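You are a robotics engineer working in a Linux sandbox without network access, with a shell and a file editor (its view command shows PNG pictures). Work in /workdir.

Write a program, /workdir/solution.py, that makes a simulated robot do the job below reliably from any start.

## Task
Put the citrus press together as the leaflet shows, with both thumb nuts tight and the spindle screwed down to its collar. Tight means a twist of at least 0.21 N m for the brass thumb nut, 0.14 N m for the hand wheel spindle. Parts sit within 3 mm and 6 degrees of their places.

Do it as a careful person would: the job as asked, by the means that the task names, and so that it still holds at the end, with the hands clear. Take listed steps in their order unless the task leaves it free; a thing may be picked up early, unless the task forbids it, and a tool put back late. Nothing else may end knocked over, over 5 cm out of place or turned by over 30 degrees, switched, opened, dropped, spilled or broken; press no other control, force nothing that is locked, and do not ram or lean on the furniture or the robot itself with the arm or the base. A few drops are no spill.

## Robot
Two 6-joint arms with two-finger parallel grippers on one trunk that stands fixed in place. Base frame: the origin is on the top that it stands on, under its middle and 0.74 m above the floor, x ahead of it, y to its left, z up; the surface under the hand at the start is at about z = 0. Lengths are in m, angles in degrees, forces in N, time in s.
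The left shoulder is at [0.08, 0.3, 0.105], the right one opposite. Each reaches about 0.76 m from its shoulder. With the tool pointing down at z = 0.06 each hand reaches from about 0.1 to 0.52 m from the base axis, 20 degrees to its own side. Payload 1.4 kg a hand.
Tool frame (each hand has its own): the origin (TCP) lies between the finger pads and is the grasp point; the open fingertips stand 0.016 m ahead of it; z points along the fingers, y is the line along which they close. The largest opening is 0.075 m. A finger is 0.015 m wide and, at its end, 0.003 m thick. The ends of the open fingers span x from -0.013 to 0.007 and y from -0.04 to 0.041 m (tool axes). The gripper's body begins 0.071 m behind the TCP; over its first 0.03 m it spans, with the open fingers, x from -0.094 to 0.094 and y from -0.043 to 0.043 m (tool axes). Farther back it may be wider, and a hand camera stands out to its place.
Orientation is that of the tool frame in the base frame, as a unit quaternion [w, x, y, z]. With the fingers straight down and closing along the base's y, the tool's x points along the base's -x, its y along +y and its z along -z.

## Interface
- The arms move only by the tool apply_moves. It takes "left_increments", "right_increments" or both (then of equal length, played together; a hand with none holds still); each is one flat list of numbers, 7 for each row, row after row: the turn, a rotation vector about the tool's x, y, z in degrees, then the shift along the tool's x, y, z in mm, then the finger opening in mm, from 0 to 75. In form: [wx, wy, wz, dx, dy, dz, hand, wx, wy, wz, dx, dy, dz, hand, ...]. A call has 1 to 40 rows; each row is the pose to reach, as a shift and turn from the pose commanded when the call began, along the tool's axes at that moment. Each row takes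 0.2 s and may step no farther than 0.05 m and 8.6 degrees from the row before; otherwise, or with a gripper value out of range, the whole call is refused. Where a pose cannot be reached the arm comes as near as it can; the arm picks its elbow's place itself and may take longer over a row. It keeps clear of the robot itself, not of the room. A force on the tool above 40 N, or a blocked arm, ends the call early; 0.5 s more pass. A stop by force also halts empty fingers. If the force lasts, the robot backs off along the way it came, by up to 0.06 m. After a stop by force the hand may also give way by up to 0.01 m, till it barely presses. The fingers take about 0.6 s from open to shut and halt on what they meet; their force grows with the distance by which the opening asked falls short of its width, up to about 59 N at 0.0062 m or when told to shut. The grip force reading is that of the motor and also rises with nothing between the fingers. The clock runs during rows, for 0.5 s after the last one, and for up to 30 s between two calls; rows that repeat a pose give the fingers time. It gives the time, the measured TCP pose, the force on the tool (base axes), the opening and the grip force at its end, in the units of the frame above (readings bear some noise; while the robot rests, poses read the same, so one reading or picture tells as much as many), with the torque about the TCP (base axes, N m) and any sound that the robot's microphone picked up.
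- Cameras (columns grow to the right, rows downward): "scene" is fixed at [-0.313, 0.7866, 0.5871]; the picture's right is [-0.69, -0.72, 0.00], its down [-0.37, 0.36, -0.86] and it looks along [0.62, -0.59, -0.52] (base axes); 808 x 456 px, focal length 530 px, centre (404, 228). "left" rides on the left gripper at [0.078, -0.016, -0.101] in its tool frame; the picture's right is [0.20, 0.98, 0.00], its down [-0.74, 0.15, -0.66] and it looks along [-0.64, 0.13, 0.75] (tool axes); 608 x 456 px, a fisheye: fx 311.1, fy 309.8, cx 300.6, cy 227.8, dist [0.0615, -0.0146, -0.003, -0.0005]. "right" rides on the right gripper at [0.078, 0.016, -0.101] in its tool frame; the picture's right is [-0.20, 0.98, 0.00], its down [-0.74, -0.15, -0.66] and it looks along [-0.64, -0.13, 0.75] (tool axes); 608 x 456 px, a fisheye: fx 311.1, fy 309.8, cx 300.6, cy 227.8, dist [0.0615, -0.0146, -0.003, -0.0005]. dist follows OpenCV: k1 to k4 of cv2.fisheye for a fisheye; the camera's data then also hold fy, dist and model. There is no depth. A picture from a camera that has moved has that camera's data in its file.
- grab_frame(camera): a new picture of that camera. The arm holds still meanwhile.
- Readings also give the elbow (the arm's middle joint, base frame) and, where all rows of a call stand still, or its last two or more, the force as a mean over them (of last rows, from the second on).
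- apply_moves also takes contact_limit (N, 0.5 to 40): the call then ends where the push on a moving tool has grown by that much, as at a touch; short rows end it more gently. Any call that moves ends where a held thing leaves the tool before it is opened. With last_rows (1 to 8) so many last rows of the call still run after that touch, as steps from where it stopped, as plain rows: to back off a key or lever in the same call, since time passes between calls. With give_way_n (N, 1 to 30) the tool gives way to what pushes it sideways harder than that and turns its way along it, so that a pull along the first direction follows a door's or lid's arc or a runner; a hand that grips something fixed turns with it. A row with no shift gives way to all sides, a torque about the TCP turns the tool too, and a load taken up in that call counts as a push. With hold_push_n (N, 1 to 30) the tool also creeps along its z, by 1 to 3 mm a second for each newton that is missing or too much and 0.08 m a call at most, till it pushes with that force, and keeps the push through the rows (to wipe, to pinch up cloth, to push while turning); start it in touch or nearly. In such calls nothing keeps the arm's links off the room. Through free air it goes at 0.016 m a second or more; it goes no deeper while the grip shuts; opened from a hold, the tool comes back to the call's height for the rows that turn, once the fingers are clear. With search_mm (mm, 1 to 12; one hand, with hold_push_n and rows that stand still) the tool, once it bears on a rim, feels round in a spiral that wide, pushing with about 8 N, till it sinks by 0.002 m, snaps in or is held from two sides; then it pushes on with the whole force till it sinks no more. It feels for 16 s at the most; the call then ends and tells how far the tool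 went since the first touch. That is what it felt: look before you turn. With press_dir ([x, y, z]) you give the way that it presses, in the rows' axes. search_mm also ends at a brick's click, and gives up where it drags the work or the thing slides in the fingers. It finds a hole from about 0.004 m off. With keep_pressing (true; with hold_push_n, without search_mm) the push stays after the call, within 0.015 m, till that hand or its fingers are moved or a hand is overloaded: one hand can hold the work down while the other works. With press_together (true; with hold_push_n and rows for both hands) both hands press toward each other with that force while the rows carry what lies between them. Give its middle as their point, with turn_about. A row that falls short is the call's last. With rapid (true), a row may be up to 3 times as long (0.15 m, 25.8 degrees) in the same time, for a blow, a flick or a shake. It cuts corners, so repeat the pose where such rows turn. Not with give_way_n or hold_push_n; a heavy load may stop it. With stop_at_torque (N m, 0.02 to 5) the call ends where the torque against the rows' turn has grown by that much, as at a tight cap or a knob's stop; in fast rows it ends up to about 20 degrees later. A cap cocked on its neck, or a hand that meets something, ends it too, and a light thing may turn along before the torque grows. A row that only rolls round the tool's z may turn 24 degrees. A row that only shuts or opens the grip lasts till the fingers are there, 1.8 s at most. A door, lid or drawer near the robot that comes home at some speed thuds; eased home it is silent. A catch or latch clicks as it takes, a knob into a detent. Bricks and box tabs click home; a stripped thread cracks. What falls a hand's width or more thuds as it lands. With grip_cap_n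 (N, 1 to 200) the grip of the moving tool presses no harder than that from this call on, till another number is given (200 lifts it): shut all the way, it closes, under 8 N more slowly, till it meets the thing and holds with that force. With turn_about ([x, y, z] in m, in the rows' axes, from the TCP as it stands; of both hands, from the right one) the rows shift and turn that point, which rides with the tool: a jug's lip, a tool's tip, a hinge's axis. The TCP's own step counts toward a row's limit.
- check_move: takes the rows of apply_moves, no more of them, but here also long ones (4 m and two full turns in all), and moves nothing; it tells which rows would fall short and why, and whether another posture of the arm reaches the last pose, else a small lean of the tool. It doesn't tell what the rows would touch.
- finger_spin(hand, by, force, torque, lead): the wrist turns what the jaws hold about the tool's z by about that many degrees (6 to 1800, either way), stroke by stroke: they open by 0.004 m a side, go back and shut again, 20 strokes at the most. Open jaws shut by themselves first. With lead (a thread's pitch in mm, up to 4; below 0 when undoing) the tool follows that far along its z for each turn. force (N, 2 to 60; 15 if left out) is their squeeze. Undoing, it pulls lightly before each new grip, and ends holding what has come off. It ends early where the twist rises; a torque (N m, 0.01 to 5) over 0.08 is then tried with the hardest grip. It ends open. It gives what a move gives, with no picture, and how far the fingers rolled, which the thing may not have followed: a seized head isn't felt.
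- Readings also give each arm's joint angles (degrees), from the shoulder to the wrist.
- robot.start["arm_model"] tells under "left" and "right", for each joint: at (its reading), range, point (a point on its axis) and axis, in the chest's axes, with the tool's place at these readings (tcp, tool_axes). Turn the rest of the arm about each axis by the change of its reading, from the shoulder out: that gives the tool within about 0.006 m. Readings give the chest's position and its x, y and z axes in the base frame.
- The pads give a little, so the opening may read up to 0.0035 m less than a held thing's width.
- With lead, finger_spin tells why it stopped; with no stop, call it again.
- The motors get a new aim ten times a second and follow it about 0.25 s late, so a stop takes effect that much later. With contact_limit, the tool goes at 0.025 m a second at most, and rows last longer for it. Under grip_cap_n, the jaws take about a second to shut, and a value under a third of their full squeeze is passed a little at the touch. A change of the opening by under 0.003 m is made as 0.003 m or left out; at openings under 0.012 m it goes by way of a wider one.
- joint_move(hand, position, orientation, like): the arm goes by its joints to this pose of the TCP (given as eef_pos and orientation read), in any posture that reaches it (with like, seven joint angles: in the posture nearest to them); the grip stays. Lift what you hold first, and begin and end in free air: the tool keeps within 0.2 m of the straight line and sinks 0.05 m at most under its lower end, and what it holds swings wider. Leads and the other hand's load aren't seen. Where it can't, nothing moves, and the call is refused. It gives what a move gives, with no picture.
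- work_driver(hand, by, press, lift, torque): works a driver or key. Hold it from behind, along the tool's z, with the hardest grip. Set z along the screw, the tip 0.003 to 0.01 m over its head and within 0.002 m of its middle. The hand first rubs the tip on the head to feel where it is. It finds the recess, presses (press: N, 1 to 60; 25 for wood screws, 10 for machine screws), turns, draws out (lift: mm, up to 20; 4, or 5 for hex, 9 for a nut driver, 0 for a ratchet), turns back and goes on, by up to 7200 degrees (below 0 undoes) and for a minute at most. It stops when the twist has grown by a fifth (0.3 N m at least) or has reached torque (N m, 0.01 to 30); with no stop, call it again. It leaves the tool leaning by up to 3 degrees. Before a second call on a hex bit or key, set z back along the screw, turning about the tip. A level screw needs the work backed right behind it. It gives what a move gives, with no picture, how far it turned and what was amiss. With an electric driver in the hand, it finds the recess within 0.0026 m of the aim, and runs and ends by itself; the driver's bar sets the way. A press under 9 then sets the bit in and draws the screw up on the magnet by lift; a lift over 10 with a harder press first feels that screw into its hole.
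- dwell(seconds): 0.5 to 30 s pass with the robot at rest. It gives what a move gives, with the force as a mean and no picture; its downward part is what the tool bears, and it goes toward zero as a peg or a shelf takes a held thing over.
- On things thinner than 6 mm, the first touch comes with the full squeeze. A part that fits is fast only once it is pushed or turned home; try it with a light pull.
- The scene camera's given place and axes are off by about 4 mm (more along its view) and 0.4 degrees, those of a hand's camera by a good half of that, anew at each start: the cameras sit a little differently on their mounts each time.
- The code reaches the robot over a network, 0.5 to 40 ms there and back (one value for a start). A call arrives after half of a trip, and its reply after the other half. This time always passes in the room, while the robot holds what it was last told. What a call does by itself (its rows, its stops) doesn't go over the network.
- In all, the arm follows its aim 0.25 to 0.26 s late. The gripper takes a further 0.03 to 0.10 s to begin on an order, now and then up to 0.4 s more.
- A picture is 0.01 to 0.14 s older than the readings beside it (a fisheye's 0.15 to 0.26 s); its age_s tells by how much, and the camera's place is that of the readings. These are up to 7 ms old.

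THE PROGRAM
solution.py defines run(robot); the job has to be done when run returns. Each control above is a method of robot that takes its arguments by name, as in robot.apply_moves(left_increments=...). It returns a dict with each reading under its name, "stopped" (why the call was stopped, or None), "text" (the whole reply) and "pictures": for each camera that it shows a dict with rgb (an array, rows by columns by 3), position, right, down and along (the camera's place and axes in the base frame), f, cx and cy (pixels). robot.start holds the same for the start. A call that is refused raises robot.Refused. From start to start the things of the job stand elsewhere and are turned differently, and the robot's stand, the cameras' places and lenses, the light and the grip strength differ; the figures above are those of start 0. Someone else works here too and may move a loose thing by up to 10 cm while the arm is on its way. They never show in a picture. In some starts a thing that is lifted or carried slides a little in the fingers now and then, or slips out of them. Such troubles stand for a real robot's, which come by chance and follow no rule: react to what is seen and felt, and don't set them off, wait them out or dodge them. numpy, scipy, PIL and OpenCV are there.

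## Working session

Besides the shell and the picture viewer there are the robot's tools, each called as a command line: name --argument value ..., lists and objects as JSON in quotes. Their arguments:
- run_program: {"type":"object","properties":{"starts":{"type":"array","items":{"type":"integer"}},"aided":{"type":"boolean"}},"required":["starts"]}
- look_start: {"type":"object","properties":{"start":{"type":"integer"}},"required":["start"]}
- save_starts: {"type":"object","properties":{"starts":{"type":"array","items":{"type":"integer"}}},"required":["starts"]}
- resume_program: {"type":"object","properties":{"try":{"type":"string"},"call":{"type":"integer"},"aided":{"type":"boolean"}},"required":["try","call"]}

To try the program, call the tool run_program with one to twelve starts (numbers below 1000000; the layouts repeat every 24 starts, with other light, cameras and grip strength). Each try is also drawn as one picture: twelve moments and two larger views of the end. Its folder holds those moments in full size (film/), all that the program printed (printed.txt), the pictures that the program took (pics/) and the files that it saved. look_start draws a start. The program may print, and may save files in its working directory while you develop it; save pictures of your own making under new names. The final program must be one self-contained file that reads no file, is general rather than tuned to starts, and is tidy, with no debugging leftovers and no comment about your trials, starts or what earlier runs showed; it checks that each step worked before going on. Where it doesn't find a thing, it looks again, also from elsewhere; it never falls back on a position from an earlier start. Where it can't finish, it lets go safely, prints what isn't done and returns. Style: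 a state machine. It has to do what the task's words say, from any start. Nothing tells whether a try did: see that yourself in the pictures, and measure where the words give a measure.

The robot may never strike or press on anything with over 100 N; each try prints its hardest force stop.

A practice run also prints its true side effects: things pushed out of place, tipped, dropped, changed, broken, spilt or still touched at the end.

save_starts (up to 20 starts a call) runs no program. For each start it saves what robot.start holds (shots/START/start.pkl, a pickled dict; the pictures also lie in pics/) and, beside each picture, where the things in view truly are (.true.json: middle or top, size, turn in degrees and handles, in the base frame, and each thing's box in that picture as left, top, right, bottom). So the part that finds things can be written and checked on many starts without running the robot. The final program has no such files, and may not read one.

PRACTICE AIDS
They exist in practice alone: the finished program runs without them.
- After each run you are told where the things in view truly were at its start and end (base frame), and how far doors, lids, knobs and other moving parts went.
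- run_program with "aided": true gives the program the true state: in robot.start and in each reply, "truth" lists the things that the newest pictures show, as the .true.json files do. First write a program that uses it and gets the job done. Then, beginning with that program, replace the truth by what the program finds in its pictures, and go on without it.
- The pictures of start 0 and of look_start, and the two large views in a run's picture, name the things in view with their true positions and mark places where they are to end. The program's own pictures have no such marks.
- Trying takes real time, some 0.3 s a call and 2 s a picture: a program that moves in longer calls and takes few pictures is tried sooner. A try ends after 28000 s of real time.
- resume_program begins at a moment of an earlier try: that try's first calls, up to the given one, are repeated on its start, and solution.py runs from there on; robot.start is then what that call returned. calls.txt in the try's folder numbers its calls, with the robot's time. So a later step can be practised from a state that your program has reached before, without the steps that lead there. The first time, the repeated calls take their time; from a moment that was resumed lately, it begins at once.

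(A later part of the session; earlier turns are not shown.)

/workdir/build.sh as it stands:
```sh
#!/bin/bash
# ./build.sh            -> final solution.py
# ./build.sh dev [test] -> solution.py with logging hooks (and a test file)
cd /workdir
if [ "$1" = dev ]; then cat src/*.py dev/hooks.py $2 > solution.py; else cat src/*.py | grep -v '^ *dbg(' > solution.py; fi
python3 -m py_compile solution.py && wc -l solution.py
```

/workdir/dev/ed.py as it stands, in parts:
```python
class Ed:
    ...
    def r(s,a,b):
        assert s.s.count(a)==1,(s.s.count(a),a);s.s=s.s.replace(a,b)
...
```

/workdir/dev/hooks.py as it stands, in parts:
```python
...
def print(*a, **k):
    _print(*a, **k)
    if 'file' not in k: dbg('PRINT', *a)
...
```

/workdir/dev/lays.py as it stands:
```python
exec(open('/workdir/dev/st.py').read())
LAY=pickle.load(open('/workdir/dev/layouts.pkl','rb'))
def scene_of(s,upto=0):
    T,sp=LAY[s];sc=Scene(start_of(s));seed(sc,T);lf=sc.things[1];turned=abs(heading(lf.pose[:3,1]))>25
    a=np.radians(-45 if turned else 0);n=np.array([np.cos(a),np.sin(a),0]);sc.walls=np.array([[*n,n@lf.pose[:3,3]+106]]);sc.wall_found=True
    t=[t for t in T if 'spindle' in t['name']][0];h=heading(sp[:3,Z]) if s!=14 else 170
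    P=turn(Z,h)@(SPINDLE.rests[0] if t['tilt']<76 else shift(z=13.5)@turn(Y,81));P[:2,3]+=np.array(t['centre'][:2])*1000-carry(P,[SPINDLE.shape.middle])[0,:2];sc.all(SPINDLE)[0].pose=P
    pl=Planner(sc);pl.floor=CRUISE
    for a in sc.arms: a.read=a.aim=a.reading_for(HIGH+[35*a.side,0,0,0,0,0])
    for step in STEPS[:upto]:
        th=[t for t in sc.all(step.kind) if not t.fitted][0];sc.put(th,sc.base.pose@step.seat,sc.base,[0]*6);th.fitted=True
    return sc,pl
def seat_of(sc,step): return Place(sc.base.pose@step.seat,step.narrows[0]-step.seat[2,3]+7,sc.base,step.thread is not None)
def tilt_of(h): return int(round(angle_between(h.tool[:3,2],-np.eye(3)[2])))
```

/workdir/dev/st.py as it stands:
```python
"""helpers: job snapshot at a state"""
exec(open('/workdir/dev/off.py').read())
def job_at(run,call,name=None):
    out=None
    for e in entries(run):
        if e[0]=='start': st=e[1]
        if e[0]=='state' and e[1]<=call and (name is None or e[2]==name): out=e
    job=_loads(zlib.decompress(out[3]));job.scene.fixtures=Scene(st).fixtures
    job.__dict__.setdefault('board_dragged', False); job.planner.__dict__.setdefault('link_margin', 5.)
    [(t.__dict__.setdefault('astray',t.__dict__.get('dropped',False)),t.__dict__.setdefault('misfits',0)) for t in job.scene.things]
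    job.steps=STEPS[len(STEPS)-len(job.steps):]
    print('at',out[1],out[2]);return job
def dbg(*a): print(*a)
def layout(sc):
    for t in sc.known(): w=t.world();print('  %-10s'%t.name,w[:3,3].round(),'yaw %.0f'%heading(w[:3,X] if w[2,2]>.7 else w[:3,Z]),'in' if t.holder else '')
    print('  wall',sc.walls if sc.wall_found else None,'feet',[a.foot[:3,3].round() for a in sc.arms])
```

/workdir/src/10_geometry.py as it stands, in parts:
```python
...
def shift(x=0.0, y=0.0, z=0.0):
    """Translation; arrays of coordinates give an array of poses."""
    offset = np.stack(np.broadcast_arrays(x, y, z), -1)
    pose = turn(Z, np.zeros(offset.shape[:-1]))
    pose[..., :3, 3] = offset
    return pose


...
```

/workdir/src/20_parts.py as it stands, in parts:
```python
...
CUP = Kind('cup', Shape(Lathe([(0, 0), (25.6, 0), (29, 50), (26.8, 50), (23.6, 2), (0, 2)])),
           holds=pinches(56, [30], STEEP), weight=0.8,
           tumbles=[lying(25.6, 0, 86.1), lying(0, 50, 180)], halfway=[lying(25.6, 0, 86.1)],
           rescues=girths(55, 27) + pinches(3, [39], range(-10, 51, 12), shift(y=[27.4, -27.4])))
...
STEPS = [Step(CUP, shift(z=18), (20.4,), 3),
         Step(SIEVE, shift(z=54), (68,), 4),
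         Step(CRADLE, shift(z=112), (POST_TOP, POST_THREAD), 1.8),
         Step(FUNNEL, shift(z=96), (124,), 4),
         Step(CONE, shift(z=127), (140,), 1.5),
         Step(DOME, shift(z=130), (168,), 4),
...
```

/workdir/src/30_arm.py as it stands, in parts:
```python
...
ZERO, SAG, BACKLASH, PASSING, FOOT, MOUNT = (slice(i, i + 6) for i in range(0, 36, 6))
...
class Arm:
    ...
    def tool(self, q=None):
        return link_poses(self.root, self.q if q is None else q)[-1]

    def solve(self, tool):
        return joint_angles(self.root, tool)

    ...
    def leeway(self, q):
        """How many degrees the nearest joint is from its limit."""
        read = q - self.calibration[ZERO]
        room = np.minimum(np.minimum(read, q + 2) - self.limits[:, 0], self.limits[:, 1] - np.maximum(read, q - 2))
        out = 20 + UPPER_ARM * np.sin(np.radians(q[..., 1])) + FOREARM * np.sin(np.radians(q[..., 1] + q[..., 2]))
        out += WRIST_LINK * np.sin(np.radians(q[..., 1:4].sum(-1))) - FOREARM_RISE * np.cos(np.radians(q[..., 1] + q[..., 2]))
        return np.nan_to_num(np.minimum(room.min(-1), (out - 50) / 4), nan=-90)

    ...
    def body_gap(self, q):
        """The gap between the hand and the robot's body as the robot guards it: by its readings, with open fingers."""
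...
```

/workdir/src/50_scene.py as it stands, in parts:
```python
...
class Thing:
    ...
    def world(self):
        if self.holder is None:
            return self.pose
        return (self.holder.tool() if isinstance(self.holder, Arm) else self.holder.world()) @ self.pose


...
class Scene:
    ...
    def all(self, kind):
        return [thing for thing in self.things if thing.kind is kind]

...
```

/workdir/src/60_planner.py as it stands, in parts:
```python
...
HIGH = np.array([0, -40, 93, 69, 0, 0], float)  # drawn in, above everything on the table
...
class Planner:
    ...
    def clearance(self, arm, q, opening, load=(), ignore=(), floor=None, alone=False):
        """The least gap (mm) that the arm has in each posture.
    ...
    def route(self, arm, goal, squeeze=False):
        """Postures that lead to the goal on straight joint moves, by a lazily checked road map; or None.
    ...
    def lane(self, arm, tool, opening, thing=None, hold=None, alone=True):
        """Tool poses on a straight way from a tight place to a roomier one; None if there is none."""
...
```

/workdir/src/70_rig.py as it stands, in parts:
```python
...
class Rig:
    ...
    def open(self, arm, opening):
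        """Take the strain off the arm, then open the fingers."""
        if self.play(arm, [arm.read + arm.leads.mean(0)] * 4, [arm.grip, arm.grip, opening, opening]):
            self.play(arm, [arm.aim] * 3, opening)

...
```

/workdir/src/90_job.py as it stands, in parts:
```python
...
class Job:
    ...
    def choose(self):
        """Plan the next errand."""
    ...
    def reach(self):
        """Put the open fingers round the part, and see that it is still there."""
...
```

```bash
cd /workdir; ./build.sh dev; tail -25 runs/022_start64/printed.txt; grep -n "PRINT" runs/022_start64/dbg.txt | head; echo; tail -12 runs/022_start54/printed.txt; grep -n "PRINT" runs/022_start54/dbg.txt | head -5; head -30 dev/off.py
```

```text
2654 solution.py
deliver: the sleeve is not in the hand
Looking again for the sleeve.
Looking again for the sleeve.
reach: there is no room for the hand at the sleeve
reach: the right hand finds no way there for the sleeve
reach: the right hand finds no way there for the sleeve
reach: the right hand finds no way there for the sleeve
reach: the right hand finds no way there for the sleeve
reach: the right hand finds no way there for the sleeve
reach: the right hand finds no way there for the sleeve
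The right arm finds no free way to draw in.
Not done: sleeve, yoke, nut, nut, spindle
time 621 cpu 81 left ['sleeve', 'yoke']
255:[228 452s] PRINT deliver: the sleeve is not in the hand
257:[230 456s] PRINT Looking again for the sleeve.
295:[265 525s] PRINT Looking again for the sleeve.
311:[287 599s] PRINT reach: there is no room for the hand at the sleeve
315:[289 603s] PRINT reach: the right hand finds no way there for the sleeve
319:[290 606s] PRINT reach: the right hand finds no way there for the sleeve
323:[291 609s] PRINT reach: the right hand finds no way there for the sleeve
327:[292 612s] PRINT reach: the right hand finds no way there for the sleeve
331:[293 615s] PRINT reach: the right hand finds no way there for the sleeve
335:[294 618s] PRINT reach: the right hand finds no way there for the sleeve

Looking again for the cup.
Looking again for the cup.
Looking again for the cup.
Looking again for the cup.
Looking again for the cup.
Looking again for the cup.
Looking again for the cup.
Looking again for the cup.
Not done: cup, sieve, cradle, funnel, cone, dome, sleeve, sleeve, yoke, nut, nut, spindle
time 268 cpu 40 left ['cup', 'sieve']
36:[67 167s] PRINT Looking again for the cup.
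39:[73 176s] PRINT Looking again for the cup.
42:[79 187s] PRINT Looking again for the cup.
45:[86 207s] PRINT Looking again for the cup.
48:[92 221s] PRINT Looking again for the cup.
"""offline helpers: load the src library and replay recorded pictures"""
import pickle,glob,sys,time,numpy as np,cv2
sys.path.insert(0,'/workdir/dev')
for f in sorted(glob.glob('/workdir/src/*.py')): exec(compile(open(f).read(),f,'exec'))
np.set_printoptions(precision=2,linewidth=220,suppress=True)
NAMES={'press base':BASE,'steel juice cup':CUP,'yellow pulp sieve':SIEVE,'funnel cradle':CRADLE,'press funnel':FUNNEL,'orange reamer cone':CONE,'press dome':DOME,'green yoke':YOKE,'long black sleeve':SLEEVE,'hand wheel spindle':SPINDLE,'brass thumb nut':NUT,'beech peg board':BOARD,'leaflet':LEAFLET}
def true_pose(t):
    k=NAMES[t['name']];c=np.array(t['centre'])*1000
    return shift(*c)@turn(Z,t['yaw'])@turn(Y,t['tilt'])@shift(z=-t['size'][2]*500)
def old_views(run,scene):
    import lib0
    L=pickle.load(open(f'/workdir/runs/{run}/log.pkl','rb'));V=[];arms={a.name:a for a in scene.arms}
    for e in L:
        if e[0]=='move':
            for a in scene.arms: a.take(e[4])
            arms[e[1]].aim=lib0.ik(e[1],e[2],e[3])
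        if e[0]=='pic':
            p=dict(e[3]);p['rgb']=cv2.imdecode(p['png'],1)[:,:,::-1].copy();v=View(p,arms[e[1]],scene.other(arms[e[1]]));v.truth=e[5];v.tag=e[2];V.append(v)
    return V
def start_of(s): return pickle.load(open(f'/workdir/shots/{s}/start.pkl','rb'))
def overlay(scene,v,k=2,things=None,flip=True):
    im=cv2.resize((255*(v.rgb[:,:,::-1]/255.)**.75).astype(np.uint8),None,fx=k,fy=k,interpolation=cv2.INTER_CUBIC)
    for t in things or scene.known():
        w=t.world();P,_=scene.visible_edges(v,t,w)
        for u in v.lens.pixels(carry(inverse(v.camera())@w,P)):
            u=((u+.5)*k).astype(int);im[u[1]-(k>2):u[1]+1,u[0]-(k>2):u[0]+1]=(0,0,255) if t.kind.colour not in('orange',) else (255,0,0)
    return cv2.rotate(im,cv2.ROTATE_180) if flip else im
def grid(ims,n,path='/tmp/a.png'):
    h=max(i.shape[0] for i in ims);w=max(i.shape[1] for i in ims)
    ims=[cv2.copyMakeBorder(i,0,h-i.shape[0],0,w-i.shape[1],cv2.BORDER_CONSTANT) for i in ims]
```

```bash
cd /workdir; cat > /tmp/t64.py <<'EOF'
exec(open('/workdir/dev/st.py').read())
job=job_at('022_start64',10000);sc=job.scene;pl=job.planner
layout(sc);arm=sc.arms[1];print(arm.q,arm.tool()[:3,3],pl.floor)
for parked in (arm.aside, HIGH + [35 * arm.side, 0, 0, 0, 0, 0]):
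  for sq in (False,True):
    t=time.time();r=pl.route(arm,parked,sq);print(sq,None if r is None else np.array(r).round(),time.time()-t)
job=job_at('022_start54',10000,'choose');sc=job.scene;pl=job.planner;layout(sc)
cup=sc.all(CUP)[0];cup.astray=True;job.setbacks=1
t=time.time();print(job.choose().__name__,time.time()-t);e=job.errand
if e: print(e.arm.name,e.hold.width,e.hold.tool.round(2),e.spot and e.spot.world.round(2))
EOF
python3 /tmp/t64.py; sed -n 296,316p runs/022_start64/dbg.txt
```

```text
at 295 end
  base       [378.  22.   1.] yaw 6 
  leaflet    [585. 368.   0.] yaw -90 
  peg board  [ 355. -223.   -0.] yaw -90 
  yoke       [438. 284.  -0.] yaw 85 
  sieve      [378.  22.  54.] yaw -107 in
  cone       [378.  22. 128.] yaw 43 in
  nut        [236. -35.  -0.] yaw -0 
  nut        [512. -77.  -0.] yaw 0 
  sleeve     [-125. -197.    6.] yaw 91 
  sleeve     [449.  30. 124.] yaw -84 in
  spindle    [ 367. -160.   14.] yaw -10 
  cradle     [379.  22. 112.] yaw 6 in
  funnel     [379.  23.  96.] yaw 88 in
  cup        [377.  21.  19.] yaw -69 in
  dome       [377.  21. 131.] yaw 21 in
  wall [[  1.  -0.   0. 691.]] feet [array([ 60., 300.,  -0.]), array([  60., -300.,   -0.])]
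[134.52  12.27  96.52  82.69   2.4   44.47] [-134.03 -149.98  108.29] 48.0
False None 1.9128947257995605
True None 2.24131441116333
False None 1.233400583267212
True None 1.4013774394989014
at 116 choose
  base       [314. 236.  -0.] yaw 76 
  leaflet    [561. 428.   0.] yaw -92 
  peg board  [506.  23.  -0.] yaw -119 
  yoke       [406. 475.  -0.] yaw 93 
  sieve      [132. 453.  -0.] yaw -0 
  cone       [ 67. -93.  -0.] yaw 0 
  nut        [487. 167.   0.] yaw 0 
  nut        [ 289. -135.   -0.] yaw 0 
  sleeve     [537.  80.  10.] yaw -119 
  sleeve     [512.  34.  10.] yaw -119 
  spindle    [ 335. -291.    4.] yaw 109 
  cradle     [325. 444.  -0.] yaw 90 
  funnel     [139.  11.  -0.] yaw -0 
  cup        [134. 275.   0.] yaw -0 
  dome       [295.  52.  -0.] yaw -0 
  wall [[  1.     0.01   0.   670.59]] feet [array([ 60., 300.,   0.]), array([  60., -300.,    0.])]
reach 0.13457870483398438
right 3 [[ -0.64   0.     0.77  -4.09]
 [  0.     1.     0.   -27.4 ]
 [ -0.77   0.    -0.64  54.65]
 [  0.     0.     0.     1.  ]] None
[265 525s] search cpu 51
[279 568s] choose cpu 56
[279 568s] reach sleeve right tilt 80 w 18.2  cpu 57
[282 589s]     see 282 r slee:0.42
[282 589s]     see 282 r slee:0.42
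[282 589s]     see 282 r slee:0.52
[282 589s]     see 282 r base:0.53 yoke:0.45 siev:0.44 nut:0.54 crad:0.43 funn:0.30 cup:0.56
[285 596s]     see 285 r slee:0.31
[285 596s]     see 285 r slee:0.37
[285 596s]     see 285 r slee:0.53
[285 596s]     see 285 r base:0.60 yoke:0.60 nut:0.48
[287 599s]     see 287 r slee:0.30
[287 599s]     see 287 r slee:0.48
[287 599s]     see 287 r slee:0.49
[287 599s]     see 287 r base:0.53 yoke:0.49 siev:0.51 nut:0.56 crad:0.48 funn:0.33 cup:0.50
[287 599s] PRINT reach: there is no room for the hand at the sleeve
[287 599s] recover cpu 69
[289 603s] choose cpu 69
[289 603s] reach sleeve right tilt 80 w 18.2  cpu 70
[289 603s] PRINT reach: the right hand finds no way there for the sleeve
[289 603s] recover cpu 70
```

```bash
cd /workdir; cat > /tmp/t64.py <<'EOF'
exec(open('/workdir/dev/st.py').read())
job=job_at('022_start64',10000);sc=job.scene;pl=job.planner
arm=sc.arms[1];print(arm.q,arm.tool()[:3,3],pl.floor, arm.leeway(arm.q), pl.clearance(arm,arm.q,arm.opening,floor=48), arm.body_gap(arm.q))
print(pl.lane(arm,arm.tool(),arm.opening,alone=False))
print(arm.solve(arm.tool()), arm.limits)
up=shift(z=np.arange(0,200,12))@arm.tool();q=arm.solve(up);print(pl.clearance(arm,q,arm.opening,floor=48),arm.leeway(q))
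EOF
python3 /tmp/t64.py; python3 dev/calls.py 022_start64 278 290; sed -n 105,225p src/30_arm.py
```

```text
at 295 end
[134.52  12.27  96.52  82.69   2.4   44.47] [-134.03 -149.98  108.29] 48.0 0.1375632294139848 [28.68] [67.54]
[]
[134.52  12.27  96.52  82.69   2.4   44.47] [[-135.  135.]
 [ -80.  110.]
 [  20.  172.]
 [ -88.   88.]
 [ -84.   84.]
 [-118.  118.]]
[ 28.68  26.32  23.23 -30.   -30.   -30.   -30.   -30.   -30.   -30.   -30.   -30.   -30.   -30.   -30.   -30.   -30.  ] [  0.14   0.16   0.18  -2.53  -5.3   -8.12 -11.   -13.96 -17.   -20.18 -23.51 -27.07 -30.96 -35.38 -40.82 -50.93 -90.  ]
278 right 30 rows grips [75. 75. 75.] {} t 567.9 pos [ 321.2 -369.9  180.7] open 0.0748 0.0 F [-0.5, 1.7, 1.2]  []
279 grab_frame {'camera': 'right'}
280 right 35 rows grips [27.2 27.2 27.2] {} t 588.1 pos [-106.1 -178.1  100.1] open 0.027 0.1 F [0.6, -0.5, 1.0]  []
281 right 3 rows grips [27.2 27.2 27.2] {} t 589.2 pos [-111.3 -170.3   97. ] open 0.027 0.1 F [-2.6, 2.6, 0.8]  []
282 grab_frame {'camera': 'right'}
283 right 8 rows grips [27.2 27.2 27.2] {} t 591.8 pos [-117.3 -155.3   99.6] open 0.027 0.0 F [1.4, -1.4, -1.0]  []
284 right 17 rows grips [27.2 38.2 38.2] {} t 596.0 pos [-117.7 -154.6   26.5] open 0.0381 0.1 F [-0.5, -0.8, -1.5]  []
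285 grab_frame {'camera': 'right'}
286 right 12 rows grips [38.2 38.2 38.2] {} t 599.4 pos [-116.6 -154.2   99.9] open 0.0381 0.1 F [-1.6, 0.8, 0.5]  []
287 grab_frame {'camera': 'right'}
288 right 4 rows grips [38.2 38.2 38.1] {} t 601.2 pos [-116.6 -154.3  100. ] open 0.0381 0.0 F [-1.6, 0.7, 1.1]  []
289 right 8 rows grips [38.1 38.1 38.1] {} t 603.4 pos [-139.2 -147.4  113.2] open 0.0381 0.0 F [2.8, -1.0, -1.3]  []
290 right 4 rows grips [38.1 38.1 38.1] {} t 606.4 pos [-139.1 -147.2  113.2] open 0.0381 0.0 F [1.8, -0.2, -0.4]  []


class Arm:
    """One arm: its readings, what it was told, and its true pose by the calibration so far.

    Joint angles named q are true ones; `read` and `aim` are as the robot reckons them.
    """

    def __init__(self, name, start, slot):
        self.name, self.side = name, 1 if name == 'left' else -1
        self.slot = slice(slot, slot + len(CALIBRATION))
        self.calibration = CALIBRATION.copy()
        chest = pose_of(np.array(start['chest axes']).T, 1000 * np.array(start['chest position']))
        self.foot = chest @ shift(60, 300 * self.side, -105)
        self.drawn_root = self.foot @ shift(z=105)
        self.limits = np.array([(-135, 135), (-80, 110), (20, 172), (-88, 88), (-84, 84), (-118, 118)], float)
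        self.take(start)
        self.aim, self.grip, self.load = self.read.copy(), OPEN, None
        self.ahead = []  # postures that it is about to take
        self.aside = np.array([110 * self.side, 0, 55, 80, 0, 0], float)  # upright and turned outward
        self.leads = np.array([-FRICTION, FRICTION])  # how far ahead to aim a joint that goes down, or up
        self.lens = Lens(start['pictures'][name])
        self.drawn_mount = inverse(self.drawn_tool(self.read)) @ camera_pose(start['pictures'][name])
        camera = self.drawn_mount[:3, 3]
        self.hand_balls = np.array([(x, y, -82, 23) for x in (-14, -44, -74) for y in (-24, 24)]
                                   + [(-44, 0, z, 33) for z in (-115, -145, -175)]
                                   + [(x, camera[1] * x / 78, -120 + x / 7, 13) for x in (0, 25, 50)]
                                   + [(*(camera + [6, 0, -7]), 21)])

    def take(self, reply):
        """Take over the readings; the joint angles are refined by the finer reading of the TCP."""
        angles = reply[self.name + '_joint angles']
        read = np.array([-self.side * angles[0], angles[1], angles[3], angles[4], self.side * (angles[5] - 90),
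                         -self.side * angles[6]])
        links = link_poses(self.drawn_root, read)
        slopes = (adjoint(shift(*-links[-1][:3, 3])) @ joint_twists(links))[3:]
        missing = 1000 * np.array(reply[self.name + '_eef_pos']) - links[-1][:3, 3]
        self.read = read + slopes.T @ np.linalg.solve(slopes @ slopes.T + np.eye(3), missing)
        self.opening = 1000 * reply[self.name + '_opening']
        self.force, self.torque = np.array(reply[self.name + '_force']), np.array(reply[self.name + '_ft_torque'])

    def drawn_tool(self, read):
        return link_poses(self.drawn_root, read)[-1]

    def error_terms(self, read, lag):
        """What each joint's zero, sag, backlash and passing error add to its reading."""
        torque = weight_torques(link_poses(self.drawn_root, read)) - STIFFNESS * lag
        return np.stack([np.ones_like(torque), torque, np.tanh(torque / 0.1), np.ones_like(torque)], -2)

    def joint_error(self, read, lag=0.0):
        return (self.error_terms(read, lag) * self.calibration[:FOOT.start].reshape(4, 6)).sum(-2)

    def reading_for(self, q):
        return q - self.joint_error(q - self.calibration[ZERO])

    @property
    def q(self):
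        return self.read + self.joint_error(self.read, self.aim - self.read)

    @property
    def root(self):
        return self.foot @ twisted(self.calibration[FOOT]) @ shift(z=105)

    @property
    def mount(self):
        return self.drawn_mount @ twisted(self.calibration[MOUNT])

    def tool(self, q=None):
        return link_poses(self.root, self.q if q is None else q)[-1]

    def solve(self, tool):
        return joint_angles(self.root, tool)

    def yielding(self, q):
        """By how many degrees the joints must be aimed ahead for the tool to push down with 1 N."""
        links = link_poses(self.root, q)
        return -np.degrees((adjoint(shift(*-links[-1][:3, 3])) @ joint_twists(links))[3 + Z]) / 1000 / STIFFNESS

    def bias(self, q):
        """By how many degrees a resting joint must be aimed ahead, above all to bear the load."""
        return self.leads.mean(0) - (self.load.kind.weight * self.yielding(q) if self.load else 0)

    def leeway(self, q):
        """How many degrees the nearest joint is from its limit."""
        read = q - self.calibration[ZERO]
        room = np.minimum(np.minimum(read, q + 2) - self.limits[:, 0], self.limits[:, 1] - np.maximum(read, q - 2))
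        out = 20 + UPPER_ARM * np.sin(np.radians(q[..., 1])) + FOREARM * np.sin(np.radians(q[..., 1] + q[..., 2]))
        out += WRIST_LINK * np.sin(np.radians(q[..., 1:4].sum(-1))) - FOREARM_RISE * np.cos(np.radians(q[..., 1] + q[..., 2]))
        return np.nan_to_num(np.minimum(room.min(-1), (out - 50) / 4), nan=-90)

    def hand(self, opening):
        """Balls (centre in the tool's axes, and radius) that fill the fingers and the rest of the hand."""
        finger = FINGER_BALLS + [0, opening / 2, 0, 0]
        return np.vstack([finger, finger * [1, -1, 1, 1], self.hand_balls])

    def balls(self, q, opening, load=()):
        """Centres (n x k x 3) and radii of balls that fill a load, the hand and the arm, in this order."""
        links = link_poses(self.root, np.atleast_2d(q))
        sets = [(links[-1], np.vstack([np.reshape(load, (-1, 4)), self.hand(opening)]))]
        sets += [(links[link], np.array(balls, float)) for link, balls in LINK_BALLS.items()]
        return (np.concatenate([carry(pose, balls[:, :3]) for pose, balls in sets], 1),
                np.concatenate([balls[:, 3] for _, balls in sets]))

    def body_gap(self, q):
        """The gap between the hand and the robot's body as the robot guards it: by its readings, with open fingers."""
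        links, hand = link_poses(shift(z=105), np.atleast_2d(q) - self.calibration[ZERO]), self.hand(OPEN)
        x, y, z = np.moveaxis(carry(links[-1], hand[:, :3]), -1, 0)
        across, sideways, up = np.moveaxis(carry(inverse(links[1]) @ links[-1], hand[:, :3]), -1, 0)
        from_middle = np.abs(y + 300 * self.side)
        capsules = ((across, sideways, up, 43), (across, sideways, up - np.clip(up, 0, UPPER_ARM), 35),
                    (x + 60, from_middle, np.maximum(z - 200, 0), 34),
                    (*np.maximum([np.abs(x) - 19, np.abs(from_middle - 300) - 96, z - 51], 0), 12))
        return (np.min([np.sqrt(a * a + b * b + c * c) - radius for a, b, c, radius in capsules], 0) - hand[:, 3]).min(1)


def hand_shapes(tool, opening):
    """The palm and the fingers as (shape, pose) pairs."""
    return [(PALM_SHAPE, tool), (FINGER_SHAPE, tool @ shift(y=opening / 2)),
            (FINGER_SHAPE, tool @ shift(y=-opening / 2) @ np.diag([1.0, -1, 1, 1]))]
```

```bash
cd /workdir; cat >> /tmp/t64.py <<'EOF'
print(arm.calibration[ZERO],arm.read)
e0=np.clip(arm.q, *(arm.limits + arm.calibration[ZERO, None] + [3, -3]).T);print(e0,arm.leeway(e0),pl.clearance(arm,e0,arm.opening,floor=48))
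for j in range(6):
  for s in (-1,1):
    q=np.tile(e0,(12,1));q[:,j]+=s*np.arange(12)*3;print(j,s,pl.clearance(arm,q,arm.opening,floor=48).round())
print(sc.arms[0].q)
EOF
python3 /tmp/t64.py | tail -17
```

```text
 [-118.  118.]]
[ 28.68  26.32  23.23 -30.   -30.   -30.   -30.   -30.   -30.   -30.   -30.   -30.   -30.   -30.   -30.   -30.   -30.  ] [  0.14   0.16   0.18  -2.53  -5.3   -8.12 -11.   -13.96 -17.   -20.18 -23.51 -27.07 -30.96 -35.38 -40.82 -50.93 -90.  ]
[-0.34  0.57 -0.54  0.3   1.98 -2.43] [134.92  11.4   96.93  82.45   0.42  46.91]
[131.66  12.27  96.52  82.69   2.4   44.47] 3.0 [17.83]
0 -1 [  18.    5.   -8.  -22.  -36.  -51.  -70. -100. -115.  -94. -110. -114.]
0 1 [ 18. -30. -30. -30. -30. -30. -30. -30. -30. -30. -30. -30.]
1 -1 [18.  6.  5.  7. 12. 13.  7.  9. 20. 30. 30. 30.]
1 1 [ 18.   9.  12.   3.  -9. -22. -34. -45. -57. -68. -79. -92.]
2 -1 [18. 15. 12.  8.  4.  0. -5. -8. -5. -2.  2. -2.]
2 1 [ 18.  19.  19.  16.   9.   3.  -3.  -7. -11. -13. -15. -18.]
3 -1 [18. 18. 18. 18. 18. 18. 18. 18. 18. 18. 18. 18.]
3 1 [ 18.  18. -30. -30. -30. -30. -30. -30. -30. -30. -30. -30.]
4 -1 [ 18.  18.  18.  16.  13.  10.   7.   4.  -0.  -4.  -8. -11.]
4 1 [18. 18. 18. 18. 18. 18. 18. 18. 18. 18. 18. 18.]
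5 -1 [18. 18. 18. 18. 18. 18. 18. 18. 18. 18. 18. 18.]
5 1 [18. 18. 18. 18. 18. 18. 18. 18. 17. 16. 15. 14.]
[109.56  -0.25  54.93  79.99  -0.44  -0.39]
```

```bash
cd /workdir; cat > /tmp/e1.py <<'EOF'
exec(open('dev/ed.py').read())
with Ed('src/30_arm.py') as e:
    e.r("        self.ahead = []  # postures that it is about to take\n", "        self.ahead = []  # postures that it is about to take\n        self.trail = [self.read]  # the postures by which it came\n")
with Ed('src/60_planner.py') as e:
    e.r("+ [high + [0, -18, 14, 8, 0, 0]]", "+ [high + [0, -18, 14, 8, 0, 0], arm.trail]")
with Ed('src/70_rig.py') as e:
    e.r("""        if stops:
            self.follow""", """        if stops:
            arm.trail = [arm.q, *stops]
            self.follow""")
with Ed('dev/st.py') as e:
    e.r("    job.steps=STEPS", "    [a.__dict__.setdefault('trail',[a.read]) for a in job.scene.arms]\n    job.steps=STEPS")
EOF
python3 /tmp/e1.py; cat > /tmp/t64.py <<'EOF'
exec(open('/workdir/dev/st.py').read())
j0=job_at('022_start64',279,'reach');a0=j0.scene.arms[1]
job=job_at('022_start64',10000);sc=job.scene;pl=job.planner
arm=sc.arms[1]
class Stop(Exception): pass
def follow(a,stops,grip=None): raise Stop
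j0.rig.follow=follow;j0.rig.park=lambda a:None
try: j0.reach()
except Stop: print(np.array(a0.trail).round())
arm.trail=a0.trail
for parked in (arm.aside, HIGH + [35 * arm.side, 0, 0, 0, 0, 0]):
  for sq in (False,True):
    t=time.time();r=pl.route(arm,parked,sq);print(sq,None if r is None else np.array(r).round(),time.time()-t)
EOF
python3 /tmp/t64.py
```

```text
at 279 reach
at 295 end
[[  15.  -25.  129.   54.  -35. -101.]
 [ 134.  -40.   93.   69.    0.    0.]
 [ 134.  -10.  111.   78.    2.   45.]
 [ 134.    2.  111.   78.    2.   45.]]
False None 1.9743125438690186
True [[ 134.  -10.  111.   78.    2.   45.]
 [  97.  -30.  109.   87.   22.   12.]
 [-110.    0.   55.   80.    0.    0.]] 2.4088385105133057
False None 1.0476000308990479
True [[134. -10. 111.  78.   2.  45.]
 [118. -34.  88.  63. -18.  26.]
 [-35. -40.  93.  69.   0.   0.]] 2.111980676651001
```

```bash
cd /workdir; ./build.sh dev; mkdir -p /tmp/w; cd /tmp/w; cp /workdir/solution.py .; time python3 /workdir/dev/fake2.py 12 13 2>&1 | tail -20; cat /workdir/dev/feas.py | head -40
```

```text
2656 solution.py
The press is put together.
time 1552 cpu 13 left []
The press is put together.
time 1551 cpu 24 left []
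exec(open('/workdir/dev/lays.py').read())
for s in map(int,sys.argv[1:]):
    sc,pl=scene_of(s);out=[];t0=time.time()
    for a in sc.arms: a.read=a.aim=a.reading_for(a.aside)
    for n,step in enumerate(STEPS):
        c=[t for t in sc.all(step.kind) if not t.fitted];goal=seat_of(sc,step);th=c[0]
        r=pl.fetch({t:Place(t.world()) for t in c},goal)
        if not r and n>7:
            d=pl.drag(th);out.append('DRAG' if d else 'NODRAG')
            if d: sc.all(BOARD)[0].pose=d[2].world;r=pl.fetch({t:Place(t.world()) for t in c},goal)
        if r:
            th,arm,hold,spot=r;e=max(x[2][1].max() for x in pl.takings(th,Place(th.world())) if x[0] is arm and x[1] is hold)
            if n>7 or spot or e<22 or pl.link_margin<0: out.append('%s:%s%d/%.0f%s%s'%(th.name[:3],arm.name[0],tilt_of(hold),e,'+RELAY' if spot else '','!' if pl.link_margin<0 else ''))
        else: out.append(th.name.upper()+':NONE')
        if step.thread:
            b=pl.best_swing(th,goal);out.append('(%s%d %d)'%(b[0].name[0],tilt_of(b[1]),b[3].max()) if b else '(NOSWING)')
        sc.put(th,goal.world,sc.base,[0]*6);th.fitted=True
    print(s,round(time.time()-t0)," ".join(out),flush=True)
real	0m23.290s
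user	0m24.074s
sys	0m0.482s
```

```bash
cd /workdir; python3 - <<'EOF'
s=open('dev/t_drop.py').read()
i=s.index('DROPS =');j=s.index('CAP[0]')
s=s[:i]+"""DROPS = {6: ['nut'], 8: ['cup', 'sleeve'], 10: ['sieve', 'dome', 'spindle'], 13: ['cradle', 'funnel', 'yoke'], 16: ['sleeve', 'nut'], 19: ['cup', 'cone', 'spindle'], 20: ['funnel', 'sleeve'],
         0: ['cup', 'dome'], 1: ['cup', 'nut'], 5: ['cup', 'sieve'], 7: ['cone', 'sleeve'], 14: ['cup', 'funnel']}
"""+s[j:]
open('dev/t_drop.py','w').write(s)
EOF
rm -rf src_v12; cp -r src src_v12; ./build.sh dev dev/t_drop.py; python3 -m pyflakes solution.py 2>/dev/null | head
```

```text
2677 solution.py
```

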